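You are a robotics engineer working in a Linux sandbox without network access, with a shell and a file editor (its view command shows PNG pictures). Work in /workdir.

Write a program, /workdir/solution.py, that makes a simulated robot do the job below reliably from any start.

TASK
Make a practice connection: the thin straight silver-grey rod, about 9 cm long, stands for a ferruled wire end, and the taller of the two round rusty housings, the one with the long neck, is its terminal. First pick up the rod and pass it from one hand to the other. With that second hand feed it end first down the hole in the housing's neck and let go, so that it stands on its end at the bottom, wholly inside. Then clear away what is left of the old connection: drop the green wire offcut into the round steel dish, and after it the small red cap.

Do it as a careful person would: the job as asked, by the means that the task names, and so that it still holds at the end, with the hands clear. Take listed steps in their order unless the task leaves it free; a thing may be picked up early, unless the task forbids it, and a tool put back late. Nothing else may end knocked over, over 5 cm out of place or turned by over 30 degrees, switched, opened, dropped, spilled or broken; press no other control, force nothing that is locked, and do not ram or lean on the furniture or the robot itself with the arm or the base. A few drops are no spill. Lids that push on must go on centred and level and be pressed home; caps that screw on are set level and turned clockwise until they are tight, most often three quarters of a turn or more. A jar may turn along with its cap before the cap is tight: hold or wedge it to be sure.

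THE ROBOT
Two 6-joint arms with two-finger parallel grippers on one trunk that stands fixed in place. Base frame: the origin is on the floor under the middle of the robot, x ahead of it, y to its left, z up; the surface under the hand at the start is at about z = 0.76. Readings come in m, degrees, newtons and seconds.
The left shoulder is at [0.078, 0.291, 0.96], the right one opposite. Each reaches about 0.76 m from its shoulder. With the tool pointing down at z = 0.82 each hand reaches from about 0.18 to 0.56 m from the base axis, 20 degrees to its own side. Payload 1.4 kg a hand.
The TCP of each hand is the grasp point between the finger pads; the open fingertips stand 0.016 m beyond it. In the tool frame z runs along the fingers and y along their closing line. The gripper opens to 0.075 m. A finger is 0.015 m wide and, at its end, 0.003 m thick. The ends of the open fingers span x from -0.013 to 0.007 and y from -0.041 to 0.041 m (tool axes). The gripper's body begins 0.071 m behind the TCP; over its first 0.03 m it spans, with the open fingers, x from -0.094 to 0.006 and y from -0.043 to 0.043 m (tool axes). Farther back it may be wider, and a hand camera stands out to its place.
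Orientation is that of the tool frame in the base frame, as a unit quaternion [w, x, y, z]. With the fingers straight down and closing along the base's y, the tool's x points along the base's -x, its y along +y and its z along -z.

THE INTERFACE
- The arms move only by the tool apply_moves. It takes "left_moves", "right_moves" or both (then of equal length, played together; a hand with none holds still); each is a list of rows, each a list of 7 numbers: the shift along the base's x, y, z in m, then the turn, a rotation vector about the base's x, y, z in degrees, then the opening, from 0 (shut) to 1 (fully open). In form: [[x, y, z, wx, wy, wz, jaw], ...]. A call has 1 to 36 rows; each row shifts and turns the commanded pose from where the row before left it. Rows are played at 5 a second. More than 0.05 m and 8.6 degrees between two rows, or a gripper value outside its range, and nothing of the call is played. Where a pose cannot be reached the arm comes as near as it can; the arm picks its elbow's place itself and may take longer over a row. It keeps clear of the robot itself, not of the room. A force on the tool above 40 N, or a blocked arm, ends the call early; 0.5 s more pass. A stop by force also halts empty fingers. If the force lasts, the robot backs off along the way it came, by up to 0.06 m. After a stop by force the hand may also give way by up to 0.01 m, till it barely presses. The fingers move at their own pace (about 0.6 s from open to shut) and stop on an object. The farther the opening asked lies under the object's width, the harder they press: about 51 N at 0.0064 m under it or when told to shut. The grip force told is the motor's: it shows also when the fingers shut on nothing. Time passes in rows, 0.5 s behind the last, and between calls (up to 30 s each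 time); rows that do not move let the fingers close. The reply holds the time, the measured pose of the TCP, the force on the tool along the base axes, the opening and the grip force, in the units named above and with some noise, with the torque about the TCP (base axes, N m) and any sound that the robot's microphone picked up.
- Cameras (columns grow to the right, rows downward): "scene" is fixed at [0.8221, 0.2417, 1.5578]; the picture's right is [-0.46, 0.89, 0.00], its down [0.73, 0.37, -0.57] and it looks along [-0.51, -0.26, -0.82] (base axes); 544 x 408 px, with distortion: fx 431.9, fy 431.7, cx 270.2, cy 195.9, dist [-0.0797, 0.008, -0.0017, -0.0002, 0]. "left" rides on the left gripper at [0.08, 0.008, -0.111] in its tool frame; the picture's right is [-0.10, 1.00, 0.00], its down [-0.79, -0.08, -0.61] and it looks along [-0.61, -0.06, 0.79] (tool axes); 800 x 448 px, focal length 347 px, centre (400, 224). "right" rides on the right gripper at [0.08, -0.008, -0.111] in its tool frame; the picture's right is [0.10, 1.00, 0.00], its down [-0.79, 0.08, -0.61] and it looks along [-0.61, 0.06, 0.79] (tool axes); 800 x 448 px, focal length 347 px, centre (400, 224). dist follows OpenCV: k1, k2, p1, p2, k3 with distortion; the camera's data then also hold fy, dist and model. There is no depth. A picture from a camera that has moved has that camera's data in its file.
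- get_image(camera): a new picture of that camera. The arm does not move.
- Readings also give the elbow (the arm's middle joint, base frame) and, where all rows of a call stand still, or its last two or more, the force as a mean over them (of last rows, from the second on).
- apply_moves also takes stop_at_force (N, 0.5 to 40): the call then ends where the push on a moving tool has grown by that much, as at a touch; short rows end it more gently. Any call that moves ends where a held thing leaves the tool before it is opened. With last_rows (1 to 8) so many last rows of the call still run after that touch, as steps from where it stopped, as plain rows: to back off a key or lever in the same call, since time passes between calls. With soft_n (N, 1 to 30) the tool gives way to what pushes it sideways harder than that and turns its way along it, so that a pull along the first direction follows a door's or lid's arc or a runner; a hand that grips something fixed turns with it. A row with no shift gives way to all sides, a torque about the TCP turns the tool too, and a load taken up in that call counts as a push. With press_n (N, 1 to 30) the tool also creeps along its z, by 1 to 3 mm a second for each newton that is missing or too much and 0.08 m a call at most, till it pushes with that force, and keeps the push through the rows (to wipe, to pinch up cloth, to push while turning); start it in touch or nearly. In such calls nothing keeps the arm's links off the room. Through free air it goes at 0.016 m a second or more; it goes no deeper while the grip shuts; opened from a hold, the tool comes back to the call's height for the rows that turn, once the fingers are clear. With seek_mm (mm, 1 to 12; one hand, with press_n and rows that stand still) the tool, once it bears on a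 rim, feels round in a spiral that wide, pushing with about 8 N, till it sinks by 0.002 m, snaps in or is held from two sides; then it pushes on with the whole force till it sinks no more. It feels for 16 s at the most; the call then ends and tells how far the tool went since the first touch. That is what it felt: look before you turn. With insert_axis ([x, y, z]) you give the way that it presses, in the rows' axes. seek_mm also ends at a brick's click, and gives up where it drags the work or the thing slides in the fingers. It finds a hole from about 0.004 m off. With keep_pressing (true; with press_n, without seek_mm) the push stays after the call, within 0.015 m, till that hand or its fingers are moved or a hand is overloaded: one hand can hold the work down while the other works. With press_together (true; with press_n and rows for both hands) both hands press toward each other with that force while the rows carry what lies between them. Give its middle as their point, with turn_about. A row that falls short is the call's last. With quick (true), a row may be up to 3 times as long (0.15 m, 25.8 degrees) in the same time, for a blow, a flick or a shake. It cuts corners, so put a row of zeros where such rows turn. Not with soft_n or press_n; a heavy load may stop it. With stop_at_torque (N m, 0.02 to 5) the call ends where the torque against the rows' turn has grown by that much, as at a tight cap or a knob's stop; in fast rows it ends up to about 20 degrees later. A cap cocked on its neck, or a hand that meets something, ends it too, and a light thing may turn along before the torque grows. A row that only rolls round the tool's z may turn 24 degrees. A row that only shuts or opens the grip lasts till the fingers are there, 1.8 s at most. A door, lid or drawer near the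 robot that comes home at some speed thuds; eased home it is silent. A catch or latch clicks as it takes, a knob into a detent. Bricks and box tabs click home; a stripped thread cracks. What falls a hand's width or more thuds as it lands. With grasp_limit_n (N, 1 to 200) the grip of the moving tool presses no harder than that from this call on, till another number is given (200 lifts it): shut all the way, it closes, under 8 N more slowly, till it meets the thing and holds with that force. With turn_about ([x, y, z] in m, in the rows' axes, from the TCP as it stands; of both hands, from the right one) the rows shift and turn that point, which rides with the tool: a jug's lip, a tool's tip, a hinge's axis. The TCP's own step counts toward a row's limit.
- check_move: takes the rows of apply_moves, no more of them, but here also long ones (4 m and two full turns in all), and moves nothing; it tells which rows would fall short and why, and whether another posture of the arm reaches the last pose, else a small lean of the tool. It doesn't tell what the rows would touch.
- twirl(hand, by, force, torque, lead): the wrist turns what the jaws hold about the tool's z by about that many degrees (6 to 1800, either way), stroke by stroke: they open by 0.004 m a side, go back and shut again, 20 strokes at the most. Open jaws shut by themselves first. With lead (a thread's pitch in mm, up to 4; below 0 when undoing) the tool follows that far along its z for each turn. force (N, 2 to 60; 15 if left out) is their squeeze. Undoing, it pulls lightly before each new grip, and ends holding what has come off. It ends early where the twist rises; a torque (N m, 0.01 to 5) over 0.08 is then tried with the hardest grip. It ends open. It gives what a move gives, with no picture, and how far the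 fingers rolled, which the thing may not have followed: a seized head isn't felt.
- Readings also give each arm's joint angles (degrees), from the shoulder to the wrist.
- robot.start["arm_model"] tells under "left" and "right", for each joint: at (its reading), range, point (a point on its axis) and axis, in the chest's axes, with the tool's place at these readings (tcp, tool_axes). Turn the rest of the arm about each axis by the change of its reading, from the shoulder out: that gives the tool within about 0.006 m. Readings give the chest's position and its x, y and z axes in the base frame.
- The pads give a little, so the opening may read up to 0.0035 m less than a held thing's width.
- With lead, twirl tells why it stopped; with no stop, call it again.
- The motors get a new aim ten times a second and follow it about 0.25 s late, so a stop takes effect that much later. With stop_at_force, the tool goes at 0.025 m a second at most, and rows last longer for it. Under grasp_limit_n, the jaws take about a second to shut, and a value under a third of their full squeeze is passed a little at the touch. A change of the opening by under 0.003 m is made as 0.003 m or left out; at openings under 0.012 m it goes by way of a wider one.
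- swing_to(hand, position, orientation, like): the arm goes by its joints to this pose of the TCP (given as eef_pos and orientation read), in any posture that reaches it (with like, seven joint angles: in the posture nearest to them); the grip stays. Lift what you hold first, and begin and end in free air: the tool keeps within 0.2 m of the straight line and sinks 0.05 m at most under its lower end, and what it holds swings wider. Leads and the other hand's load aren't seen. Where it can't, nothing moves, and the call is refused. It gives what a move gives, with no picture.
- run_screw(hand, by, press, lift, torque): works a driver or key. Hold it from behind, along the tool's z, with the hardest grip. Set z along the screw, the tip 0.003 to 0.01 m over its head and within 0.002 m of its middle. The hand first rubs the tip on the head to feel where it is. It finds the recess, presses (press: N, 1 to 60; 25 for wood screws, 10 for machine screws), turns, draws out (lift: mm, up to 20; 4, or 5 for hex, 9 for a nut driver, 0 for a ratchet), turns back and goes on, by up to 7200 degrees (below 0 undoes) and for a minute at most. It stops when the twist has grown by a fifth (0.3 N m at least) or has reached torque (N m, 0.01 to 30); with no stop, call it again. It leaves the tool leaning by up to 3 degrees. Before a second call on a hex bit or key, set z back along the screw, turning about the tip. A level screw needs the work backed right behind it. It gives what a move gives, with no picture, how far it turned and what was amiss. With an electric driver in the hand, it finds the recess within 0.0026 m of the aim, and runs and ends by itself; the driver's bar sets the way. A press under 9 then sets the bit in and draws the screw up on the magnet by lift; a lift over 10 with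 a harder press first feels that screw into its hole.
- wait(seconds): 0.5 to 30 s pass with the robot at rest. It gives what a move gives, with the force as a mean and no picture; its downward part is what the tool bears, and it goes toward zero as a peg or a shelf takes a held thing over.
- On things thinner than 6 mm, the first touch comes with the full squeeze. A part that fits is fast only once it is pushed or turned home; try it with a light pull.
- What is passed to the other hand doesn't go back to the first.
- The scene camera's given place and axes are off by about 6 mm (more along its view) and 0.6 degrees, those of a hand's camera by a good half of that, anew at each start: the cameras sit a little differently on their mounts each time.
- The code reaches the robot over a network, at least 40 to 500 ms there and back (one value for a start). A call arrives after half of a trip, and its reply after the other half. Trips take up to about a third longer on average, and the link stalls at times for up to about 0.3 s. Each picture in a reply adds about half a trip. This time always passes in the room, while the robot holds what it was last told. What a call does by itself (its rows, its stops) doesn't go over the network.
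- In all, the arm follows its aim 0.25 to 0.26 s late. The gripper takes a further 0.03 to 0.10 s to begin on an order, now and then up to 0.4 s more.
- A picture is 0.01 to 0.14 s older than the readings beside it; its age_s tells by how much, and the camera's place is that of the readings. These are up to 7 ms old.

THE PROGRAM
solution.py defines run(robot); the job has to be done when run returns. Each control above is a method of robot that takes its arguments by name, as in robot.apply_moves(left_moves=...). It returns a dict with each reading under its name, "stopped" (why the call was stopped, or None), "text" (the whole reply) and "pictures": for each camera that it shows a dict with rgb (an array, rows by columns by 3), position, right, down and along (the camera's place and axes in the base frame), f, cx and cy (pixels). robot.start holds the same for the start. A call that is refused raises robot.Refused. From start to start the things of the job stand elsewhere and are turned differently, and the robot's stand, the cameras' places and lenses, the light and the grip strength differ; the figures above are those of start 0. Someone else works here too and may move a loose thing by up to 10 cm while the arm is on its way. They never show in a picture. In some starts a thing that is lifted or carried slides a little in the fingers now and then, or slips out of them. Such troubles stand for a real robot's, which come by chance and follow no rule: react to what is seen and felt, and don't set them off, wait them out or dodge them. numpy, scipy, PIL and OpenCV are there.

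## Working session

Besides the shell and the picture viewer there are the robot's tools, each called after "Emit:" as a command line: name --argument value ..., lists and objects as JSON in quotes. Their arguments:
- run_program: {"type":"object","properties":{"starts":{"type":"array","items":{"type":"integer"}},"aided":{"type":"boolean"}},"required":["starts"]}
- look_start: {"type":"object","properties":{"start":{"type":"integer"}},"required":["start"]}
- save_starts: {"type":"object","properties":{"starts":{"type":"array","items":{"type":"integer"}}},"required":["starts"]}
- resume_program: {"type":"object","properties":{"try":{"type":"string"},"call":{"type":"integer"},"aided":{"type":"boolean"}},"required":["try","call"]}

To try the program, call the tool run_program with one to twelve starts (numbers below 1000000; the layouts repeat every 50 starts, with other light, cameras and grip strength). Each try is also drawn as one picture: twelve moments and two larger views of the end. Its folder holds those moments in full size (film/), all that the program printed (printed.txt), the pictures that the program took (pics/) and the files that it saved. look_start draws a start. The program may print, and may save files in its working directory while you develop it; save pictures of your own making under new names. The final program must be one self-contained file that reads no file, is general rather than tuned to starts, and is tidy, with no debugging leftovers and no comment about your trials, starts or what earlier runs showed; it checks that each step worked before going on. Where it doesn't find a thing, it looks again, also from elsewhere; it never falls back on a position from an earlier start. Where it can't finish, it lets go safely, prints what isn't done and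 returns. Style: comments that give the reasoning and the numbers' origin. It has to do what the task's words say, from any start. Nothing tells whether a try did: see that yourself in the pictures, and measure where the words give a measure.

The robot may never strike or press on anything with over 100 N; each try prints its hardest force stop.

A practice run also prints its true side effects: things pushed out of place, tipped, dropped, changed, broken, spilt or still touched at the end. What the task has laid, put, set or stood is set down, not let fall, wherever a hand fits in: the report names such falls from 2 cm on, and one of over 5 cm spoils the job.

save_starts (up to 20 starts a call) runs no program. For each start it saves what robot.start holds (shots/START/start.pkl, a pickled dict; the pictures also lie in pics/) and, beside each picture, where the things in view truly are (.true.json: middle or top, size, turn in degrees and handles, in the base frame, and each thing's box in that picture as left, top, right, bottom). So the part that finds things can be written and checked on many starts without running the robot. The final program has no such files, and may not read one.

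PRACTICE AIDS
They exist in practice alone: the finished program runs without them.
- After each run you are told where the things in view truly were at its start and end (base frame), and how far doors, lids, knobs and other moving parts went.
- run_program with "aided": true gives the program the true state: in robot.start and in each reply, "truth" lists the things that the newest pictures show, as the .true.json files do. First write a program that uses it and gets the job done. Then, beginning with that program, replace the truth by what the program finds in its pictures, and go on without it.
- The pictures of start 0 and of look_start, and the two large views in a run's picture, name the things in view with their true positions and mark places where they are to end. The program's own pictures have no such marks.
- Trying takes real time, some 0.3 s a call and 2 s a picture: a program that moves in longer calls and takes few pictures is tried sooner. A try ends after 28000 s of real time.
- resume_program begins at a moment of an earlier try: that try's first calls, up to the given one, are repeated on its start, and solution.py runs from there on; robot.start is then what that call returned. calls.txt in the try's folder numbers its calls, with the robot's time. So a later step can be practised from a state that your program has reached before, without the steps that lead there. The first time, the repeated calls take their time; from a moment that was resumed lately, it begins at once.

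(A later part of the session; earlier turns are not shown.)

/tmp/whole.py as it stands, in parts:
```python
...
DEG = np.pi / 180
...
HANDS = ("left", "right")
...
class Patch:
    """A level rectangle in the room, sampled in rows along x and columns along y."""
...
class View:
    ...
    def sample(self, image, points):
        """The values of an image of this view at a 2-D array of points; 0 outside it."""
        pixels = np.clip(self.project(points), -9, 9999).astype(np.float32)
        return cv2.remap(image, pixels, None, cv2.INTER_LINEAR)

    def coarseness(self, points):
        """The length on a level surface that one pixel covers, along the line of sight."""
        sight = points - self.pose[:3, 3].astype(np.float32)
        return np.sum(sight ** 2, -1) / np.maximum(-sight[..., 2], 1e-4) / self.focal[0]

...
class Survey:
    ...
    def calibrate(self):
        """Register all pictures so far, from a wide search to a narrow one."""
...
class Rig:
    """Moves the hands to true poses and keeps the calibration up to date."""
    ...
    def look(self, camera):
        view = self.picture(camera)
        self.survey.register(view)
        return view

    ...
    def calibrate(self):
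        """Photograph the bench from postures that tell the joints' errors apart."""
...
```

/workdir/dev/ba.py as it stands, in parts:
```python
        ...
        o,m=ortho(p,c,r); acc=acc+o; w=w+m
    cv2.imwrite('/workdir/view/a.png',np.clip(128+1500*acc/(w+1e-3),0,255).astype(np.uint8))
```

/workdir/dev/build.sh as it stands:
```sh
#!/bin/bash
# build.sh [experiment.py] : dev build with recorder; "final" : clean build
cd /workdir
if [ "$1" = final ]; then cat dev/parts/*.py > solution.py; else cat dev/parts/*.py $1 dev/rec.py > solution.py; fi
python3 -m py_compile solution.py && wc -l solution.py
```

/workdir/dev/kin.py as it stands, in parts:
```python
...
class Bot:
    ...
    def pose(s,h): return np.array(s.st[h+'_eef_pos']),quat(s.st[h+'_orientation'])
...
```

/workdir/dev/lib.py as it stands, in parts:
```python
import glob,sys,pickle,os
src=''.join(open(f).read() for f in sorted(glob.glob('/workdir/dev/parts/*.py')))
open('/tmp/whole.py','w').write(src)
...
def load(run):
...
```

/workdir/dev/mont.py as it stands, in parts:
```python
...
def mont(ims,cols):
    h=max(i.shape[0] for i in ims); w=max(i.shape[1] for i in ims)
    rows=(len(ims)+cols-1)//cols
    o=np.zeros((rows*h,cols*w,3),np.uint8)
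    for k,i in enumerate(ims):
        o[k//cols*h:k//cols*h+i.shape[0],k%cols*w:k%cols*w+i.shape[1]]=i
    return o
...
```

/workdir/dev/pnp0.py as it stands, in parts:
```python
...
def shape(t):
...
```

```bash
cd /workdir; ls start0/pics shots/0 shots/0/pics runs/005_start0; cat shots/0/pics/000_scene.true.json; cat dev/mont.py
```

```text
runs/005_start0:
calls.txt
film
film.png
log.pkl
pics
printed.txt
solution.py

shots/0:
pics
start.pkl

shots/0/pics:
000_left.json
000_left.png
000_left.true.json
000_right.json
000_right.png
000_right.true.json
000_scene.json
000_scene.png
000_scene.true.json

start0/pics:
000_left.json
000_left.png
000_right.json
000_right.png
000_scene.json
000_scene.png
{"time_s": 0.0, "things": [{"name": "welding rod stub", "centre": [0.424, -0.209, 0.762], "size": [0.085, 0.004, 0.004], "yaw": 68.0, "tilt": 0, "foot_top_z": [0.76, 0.764], "box": [156, 181, 178, 206]}, {"name": "green wire offcut", "centre": [0.567, 0.207, 0.762], "size": [0.028, 0.08, 0.006], "yaw": -87.0, "tilt": 0, "foot_top_z": [0.759, 0.765], "box": [299, 316, 325, 351]}, {"name": "steel parts dish", "centre": [0.367, 0.185, 0.781], "size": [0.15, 0.146, 0.042], "yaw": -6.0, "tilt": 0, "foot_top_z": [0.76, 0.802], "box": [305, 203, 379, 269]}, {"name": "red thread cap", "centre": [0.376, -0.052, 0.768], "size": [0.032, 0.032, 0.016], "yaw": 113.0, "tilt": 0, "foot_top_z": [0.76, 0.776], "box": [230, 194, 245, 209]}, {"name": "nut", "centre": [0.325, 0.169, 0.778], "size": [0.019, 0.016, 0.008], "yaw": -6.0, "tilt": 0, "foot_top_z": [0.774, 0.782], "box": [336, 216, 346, 225]}, {"name": "nut", "centre": [0.387, 0.183, 0.778], "size": [0.019, 0.016, 0.008], "yaw": -6.0, "tilt": 0, "foot_top_z": [0.774, 0.782], "box": [331, 242, 341, 251]}, {"name": "tall bearing housing",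 "centre": [0.56, 0.0, 0.819], "size": [0.137, 0.137, 0.118], "yaw": -90.0, "tilt": 0, "foot_top_z": [0.76, 0.878], "box": [179, 240, 252, 316]}, {"name": "yellow cold chisel", "centre": [0.621, -0.185, 0.771], "size": [0.196, 0.027, 0.022], "yaw": 62.0, "tilt": 0, "foot_top_z": [0.759, 0.782], "box": [96, 229, 148, 309]}]}import sys,cv2,numpy as np
def mont(ims,cols):
    h=max(i.shape[0] for i in ims); w=max(i.shape[1] for i in ims)
    rows=(len(ims)+cols-1)//cols
    o=np.zeros((rows*h,cols*w,3),np.uint8)
    for k,i in enumerate(ims):
        o[k//cols*h:k//cols*h+i.shape[0],k%cols*w:k%cols*w+i.shape[1]]=i
    return o
if __name__=='__main__':
    out=sys.argv[1]; cols=int(sys.argv[2])
    ims=[]
    for f in sys.argv[3:]:
        i=cv2.imread(f); cv2.putText(i,f[-32:],(3,14),0,0.45,(0,255,255),1); ims.append(i)
    cv2.imwrite(out,mont(ims,cols))
```

View /workdir/start0/pics/000_scene.png

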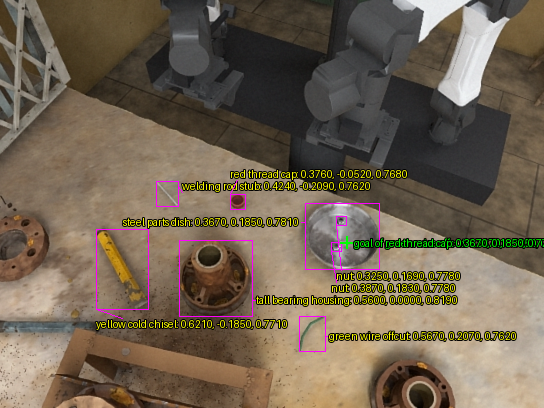

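```bash
cd /workdir; cat > /tmp/a.py <<'E'
import sys; sys.path.insert(0,'/workdir/dev'); from lib import *
D=load('005_start0'); V=D['V']
for i,v in enumerate(V): print(i,v.camera,v.tag,v.pose[:3,3])
ims=[]
for name,c,z in(('rod',(.424,-.209),.762),('cap',(.376,-.052),.776),('dish',(.367,.185),.802),('wire',(.567,.207),.762),('mouth',(.56,0),.878)):
    P=Patch((c[0]-.09,c[0]+.09,c[1]-.09,c[1]+.09),z,.0008)
    sc=[(np.mean(v.sample(np.ones(v.rgb.shape[:2],np.float32),P.points))/np.mean(v.coarseness(P.points)),i) for i,v in enumerate(V[:14])]
    for _,i in sorted(sc,reverse=True)[:5]:
        im=V[i].sample(bgr(V[i]),P.points); n=im.shape[0]//2
        cv2.drawMarker(im,(n,n),(0,255,0),cv2.MARKER_CROSS,9); cv2.putText(im,f'{i} {V[i].camera}',(3,12),0,.4,(0,255,255)); ims.append(im)
cv2.imwrite('view/a.png',mont(ims,5))
E
python3 /tmp/a.py
```

```text
0 scene calibrate < _run_code < _run_module_as_main [0.83  0.242 1.556]
1 left calibrate < _run_code < _run_module_as_main [0.217 0.156 1.106]
2 right calibrate < _run_code < _run_module_as_main [ 0.224 -0.139  1.105]
3 scene calibrate < _run_code [0.83  0.242 1.556]
4 left calibrate < _run_code [0.322 0.242 1.078]
5 left calibrate < _run_code [0.371 0.12  1.078]
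6 left calibrate < _run_code [0.325 0.152 1.043]
7 left calibrate < _run_code [0.244 0.13  1.075]
8 left calibrate < _run_code [0.426 0.285 1.079]
9 right calibrate < _run_code [ 0.321 -0.244  1.078]
10 right calibrate < _run_code [ 0.37  -0.117  1.074]
11 right calibrate < _run_code [ 0.327 -0.154  1.044]
12 right calibrate < _run_code [ 0.245 -0.133  1.076]
13 right calibrate < _run_code [ 0.43  -0.282  1.084]
14 left _run_code [0.294 0.009 1.048]
15 right _run_code [ 0.322 -0.29   1.048]
16 right _run_code [ 0.321 -0.255  1.006]
17 right _run_code [ 0.292 -0.006  1.048]
18 left _run_code [0.324 0.291 1.049]
19 left _run_code [0.324 0.258 1.007]
20 right _run_code [ 0.286 -0.333  0.913]
21 right _run_code [ 0.284 -0.335  0.892]
22 right _run_code [ 0.227 -0.335  0.851]
23 right _run_code [ 0.229 -0.336  0.835]
24 right _run_code [ 0.322 -0.334  0.929]
25 right _run_code [ 0.323 -0.335  0.911]
26 left _run_code [0.287 0.336 0.914]
27 left _run_code [0.287 0.338 0.892]
28 left _run_code [0.231 0.337 0.853]
29 left _run_code [0.232 0.337 0.835]
30 left _run_code [0.322 0.337 0.931]
31 left _run_code [0.325 0.337 0.911]
```

View /workdir/view/a.png

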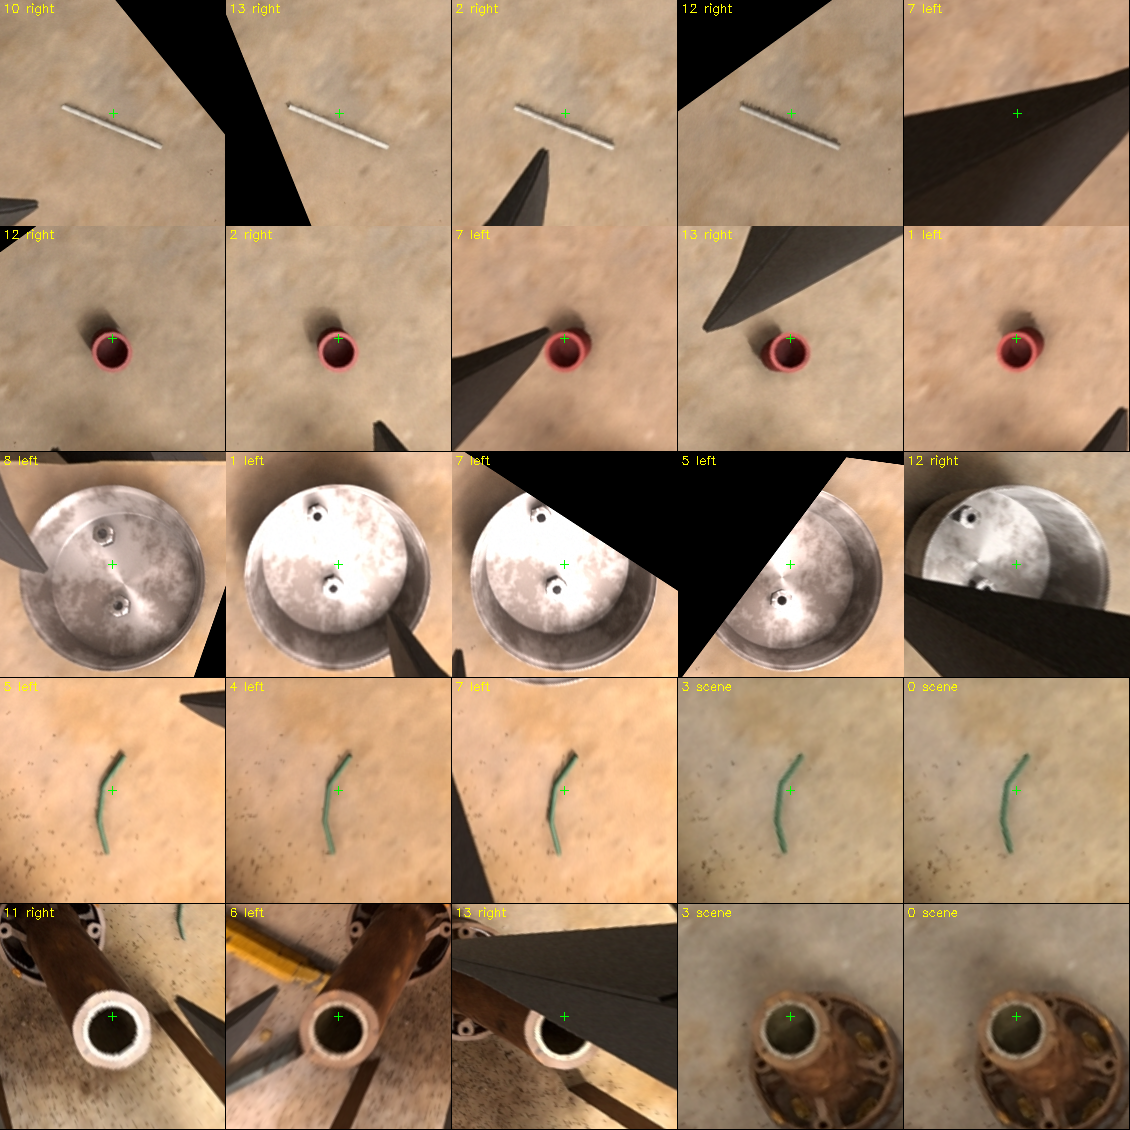

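```bash
cd /workdir; cat dev/lst.py; python3 dev/lst.py | head -60; cat > dev/exp3.py <<'E'

def run(robot):
    rig=Rig(robot); rig.calibrate(); S=rig.survey
    for h in HANDS: print(h,(S.x[S.ARM[h]]/DEG).round(2),S.x[S.MOUNT[h]][:3]/DEG,S.x[S.MOUNT[h]][3:]*1e3, h in S.fingertips)
    rig.look('scene')
E
dev/build.sh dev/exp3.py
```

```text
import json,pickle,glob,os
import numpy as np
K=['welding rod stub','green wire offcut','steel parts dish','red thread cap','tall bearing housing','yellow cold chisel']
others={}
for s in sorted(int(x) for x in os.listdir('shots')):
    th={}
    for c in ['scene','left','right']:
        for t in json.load(open(f'shots/{s}/pics/000_{c}.true.json'))['things']:
            if t['name'] in K: th.setdefault(t['name'],t)
            else: others.setdefault(t['name'],[]).append((s,t.get('centre',t.get('top')),t.get('size')))
    d=pickle.load(open(f'shots/{s}/start.pkl','rb'))
    print(s, 'cam',d['pictures']['scene']['position'].round(2), 'L',np.round(d['left_eef_pos'],2),'R',np.round(d['right_eef_pos'],2))
    print('     ',' | '.join(f"{n.split()[-1]} {th[n]['centre'][0]:.2f},{th[n]['centre'][1]:.2f},{th[n]['centre'][2]:.3f} y{th[n]['yaw']:.0f}" for n in K if n in th))
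for k,v in others.items(): print(k,len(v),v[0],v[-1])
0 cam [0.82 0.24 1.56] L [0.3  0.15 0.99] R [ 0.3  -0.14  0.99]
      stub 0.42,-0.21,0.762 y68 | offcut 0.57,0.21,0.762 y-87 | dish 0.37,0.18,0.781 y-6 | cap 0.38,-0.05,0.768 y113 | housing 0.56,0.00,0.819 y-90 | chisel 0.62,-0.18,0.771 y62
1 cam [0.68 0.48 1.51] L [0.25 0.1  1.02] R [ 0.27 -0.46  1.03]
      stub 0.37,-0.10,0.762 y54 | offcut 0.62,0.15,0.762 y-179 | dish 0.38,0.10,0.781 y178 | cap 0.44,-0.09,0.768 y93 | housing 0.56,0.00,0.819 y-90
2 cam [ 0.9  -0.16  1.44] L [0.25 0.11 1.02] R [ 0.25 -0.1   1.02]
      stub 0.34,-0.13,0.762 y-104 | offcut 0.56,0.10,0.762 y27 | dish 0.34,0.05,0.781 y-63 | cap 0.46,-0.14,0.768 y-145 | housing 0.56,-0.05,0.819 y-90
3 cam [0.6  0.33 1.63] L [0.26 0.07 0.99] R [ 0.25 -0.48  0.99]
      stub 0.50,-0.24,0.762 y-137 | offcut 0.56,0.17,0.762 y109 | dish 0.34,0.08,0.781 y28 | cap 0.43,-0.12,0.768 y-40 | housing 0.56,-0.05,0.819 y-90
4 cam [1.21 0.31 1.62] L [0.26 0.08 1.03] R [ 0.29 -0.17  0.99]
      stub 0.36,-0.19,0.762 y-147 | offcut 0.55,0.17,0.762 y76 | dish 0.34,0.07,0.781 y75 | cap 0.35,-0.06,0.768 y1 | housing 0.56,-0.05,0.819 y-90 | chisel 0.62,-0.23,0.771 y62
5 cam [ 0.99 -0.12  1.54] L [0.28 0.18 0.99] R [ 0.28 -0.44  0.99]
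      stub 0.59,-0.10,0.762 y89 | offcut 0.57,0.17,0.762 y-170 | dish 0.43,0.15,0.781 y-173 | cap 0.37,-0.00,0.768 y9 | housing 0.61,0.05,0.819 y-90
6 cam [ 0.82 -0.1   1.56] L [0.31 0.13 0.99] R [ 0.31 -0.13  0.99]
      stub 0.41,-0.07,0.762 y43 | offcut 0.60,0.09,0.762 y167 | dish 0.40,0.05,0.781 y-90 | cap 0.43,-0.19,0.768 y67 | housing 0.56,-0.05,0.819 y-90 | chisel 0.62,-0.23,0.771 y62
7 cam [1.1  0.01 1.89] L [0.28 0.18 1.02] R [ 0.28 -0.44  0.99]
      stub 0.44,-0.16,0.762 y-38 | offcut 0.54,0.22,0.762 y94 | dish 0.38,0.17,0.781 y81 | cap 0.40,0.02,0.768 y-29 | housing 0.56,0.05,0.819 y-90
8 cam [ 0.61 -0.42  1.52] L [0.3  0.15 0.99] R [ 0.26 -0.09  0.99]
      stub 0.38,-0.13,0.762 y-43 | offcut 0.59,0.21,0.762 y20 | dish 0.39,0.13,0.781 y8 | cap 0.39,-0.01,0.768 y-100 | housing 0.56,0.00,0.819 y-90 | chisel 0.62,-0.18,0.771 y62
9 cam [ 1.   -0.17  1.39] L [0.31 0.11 0.99] R [ 0.3  -0.14  0.99]
      stub 0.45,-0.22,0.762 y26 | offcut 0.58,0.19,0.762 y-17 | dish 0.41,0.08,0.781 y-140 | cap 0.37,-0.06,0.768 y109 | housing 0.61,-0.05,0.819 y-90 | chisel 0.67,-0.23,0.771 y62
10 cam [1.   0.2  1.42] L [0.29 0.17 0.99] R [ 0.28 -0.44  0.99]
      stub 0.48,-0.14,0.762 y150 | offcut 0.48,0.24,0.762 y17 | dish 0.34,0.15,0.781 y-140 | cap 0.43,-0.03,0.768 y122 | housing 0.56,0.00,0.819 y-90
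11 cam [0.74 0.29 1.59] L [0.26 0.09 0.99] R [ 0.29 -0.16  1.02]
      stub 0.41,-0.19,0.762 y150 | offcut 0.64,0.12,0.762 y-3 | dish 0.40,0.10,0.781 y-90 | cap 0.43,-0.09,0.768 y56 | housing 0.56,0.00,0.819 y-90 | chisel 0.62,-0.18,0.771 y62
12 cam [0.76 0.26 1.58] L [0.3  0.15 0.99] R [ 0.26 -0.47  0.99]
      stub 0.49,-0.22,0.762 y84 | offcut 0.52,0.17,0.762 y142 | dish 0.37,0.12,0.781 y79 | cap 0.40,-0.10,0.768 y129 | housing 0.56,0.00,0.819 y-90
13 cam [0.61 0.37 1.53] L [0.26 0.09 1.03] R [ 0.29 -0.17  0.99]
      stub 0.36,-0.25,0.762 y131 | offcut 0.56,0.09,0.762 y-178 | dish 0.36,0.02,0.781 y-152 | cap 0.31,-0.12,0.768 y17 | housing 0.56,-0.05,0.819 y-90 | chisel 0.62,-0.23,0.771 y62
14 cam [ 0.89 -0.2   1.56] L [0.3  0.14 0.99] R [ 0.27 -0.46  0.99]
      stub 0.36,-0.15,0.762 y-77 | offcut 0.55,0.14,0.762 y50 | dish 0.34,0.10,0.781 y39 | cap 0.29,-0.04,0.768 y-120 | housing 0.56,0.00,0.819 y-90
15 cam [1.   0.15 1.49] L [0.33 0.21 0.99] R [ 0.28 -0.44  0.99]
      stub 0.47,-0.21,0.762 y77 | offcut 0.52,0.25,0.762 y166 | dish 0.37,0.17,0.781 y-163 | cap 0.37,-0.03,0.768 y164 | housing 0.56,0.05,0.819 y-90
16 cam [0.85 0.2  1.51] L [0.27 0.06 1.  ] R [ 0.24 -0.49  1.02]
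      stub 0.46,-0.29,0.762 y-167 | offcut 0.47,0.09,0.762 y134 | dish 0.33,0.08,0.781 y-82 | cap 0.36,-0.16,0.768 y-123 | housing 0.56,-0.05,0.819 y-90
17 cam [0.88 0.2  1.45] L [0.27 0.05 0.99] R [ 0.29 -0.17  1.03]
      stub 0.37,-0.26,0.762 y178 | offcut 0.56,0.09,0.762 y69 | dish 0.36,-0.04,0.781 y85 | cap 0.35,-0.16,0.768 y-55 | housing 0.56,-0.05,0.819 y-90 | chisel 0.62,-0.23,0.771 y62
18 cam [0.93 0.28 1.61] L [0.25 0.1  1.03] R [ 0.27 -0.45  0.99]
      stub 0.47,-0.17,0.762 y81 | offcut 0.67,0.23,0.762 y168 | dish 0.45,0.10,0.781 y-90 | cap 0.49,-0.05,0.768 y-63 | housing 0.61,0.00,0.819 y-90
19 cam [0.4  0.91 1.64] L [0.29 0.17 0.99] R [ 0.3  -0.15  0.99]
      stub 0.38,-0.11,0.762 y-154 | offcut 0.63,0.13,0.762 y176 | dish 0.37,0.11,0.781 y160 | cap 0.45,-0.07,0.768 y10 | housing 0.56,0.00,0.819 y-90 | chisel 0.62,-0.18,0.771 y62
20 cam [0.84 0.32 1.45] L [0.29 0.17 0.99] R [ 0.31 -0.13  0.99]
      stub 0.45,-0.09,0.762 y-156 | offcut 0.53,0.18,0.762 y157 | dish 0.38,0.13,0.781 y-20 | cap 0.31,-0.05,0.768 y37 | housing 0.56,0.05,0.819 y-90 | chisel 0.62,-0.14,0.771 y62
21 cam [0.86 0.21 1.57] L [0.3  0.13 0.99] R [ 0.28 -0.44  0.99]
      stub 0.46,-0.12,0.762 y-90 | offcut 0.48,0.27,0.762 y102 | dish 0.34,0.12,0.781 y109 | cap 0.37,-0.04,0.768 y-114 | housing 0.56,0.00,0.819 y-90
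22 cam [0.93 0.49 1.8 ] L [0.31 0.13 0.99] R [ 0.26 -0.47  0.99]
      stub 0.45,-0.23,0.762 y-22 | offcut 0.56,0.17,0.762 y62 | dish 0.38,0.14,0.781 y107 | cap 0.41,-0.11,0.768 y-13 | housing 0.56,0.00,0.819 y-90
23 cam [ 0.9  -0.04  1.54] L [0.31 0.11 1.  ] R [ 0.33 -0.22  0.99]
      stub 0.36,-0.20,0.762 y30 | offcut 0.62,0.09,0.762 y68 | dish 0.37,0.05,0.781 y-10 | cap 0.43,-0.16,0.768 y-125 | housing 0.56,-0.05,0.819 y-90 | chisel 0.62,-0.23,0.771 y62
24 cam [0.9  0.12 1.65] L [0.28 0.18 0.99] R [ 0.29 -0.43  0.99]
      stub 0.41,-0.08,0.762 y-133 | offcut 0.64,0.24,0.762 y-96 | dish 0.39,0.21,0.781 y172 | cap 0.42,-0.01,0.768 y-171 | housing 0.56,0.05,0.819 y-90
25 cam [ 0.74 -0.39  1.65] L [0.31 0.24 0.99] R [ 0.29 -0.43  0.99]
      stub 0.50,-0.08,0.762 y15 | offcut 0.47,0.30,0.762 y20 | dish 0.35,0.13,0.781 y-178 | cap 0.39,-0.01,0.768 y-63 | housing 0.56,0.05,0.819 y-90
26 cam [0.71 0.45 1.52] L [0.28 0.18 0.99] R [ 0.3  -0.13  0.99]
      stub 0.44,-0.16,0.762 y38 | offcut 0.58,0.19,0.762 y-69 | dish 0.34,0.15,0.781 y26 | cap 0.39,-0.07,0.768 y-133 | housing 0.56,0.05,0.819 y-90 | chisel 0.62,-0.14,0.771 y62
27 cam [0.96 0.21 1.48] L [0.3  0.14 0.99] R [ 0.28 -0.44  0.99]
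      stub 0.43,-0.20,0.762 y-125 | offcut 0.49,0.28,0.762 y62 | dish 0.32,0.16,0.781 y0 | cap 0.37,-0.03,0.768 y-93 | housing 0.56,0.05,0.819 y-90
28 cam [1.   0.34 1.52] L [0.29 0.16 0.99] R [ 0.28 -0.44  0.99]
      stub 0.57,-0.20,0.762 y-64 | offcut 0.65,0.27,0.762 y88 | dish 0.42,0.15,0.781 y-22 | cap 0.50,-0.01,0.768 y-99 | housing 0.61,0.05,0.819 y-90
29 cam [0.89 0.11 1.65] L [0.29 0.16 0.99] R [ 0.28 -0.43  0.99]
      stub 0.53,-0.19,0.762 y-101 | offcut 0.57,0.28,0.762 y17 | dish 0.40,0.18,0.781 y-98 | cap 0.36,0.03,0.768 y-6 | housing 0.56,0.05,0.819 y-90
691 solution.pyException ignored on flushing sys.stdout:
BrokenPipeError: [Errno 32] Broken pipe
```

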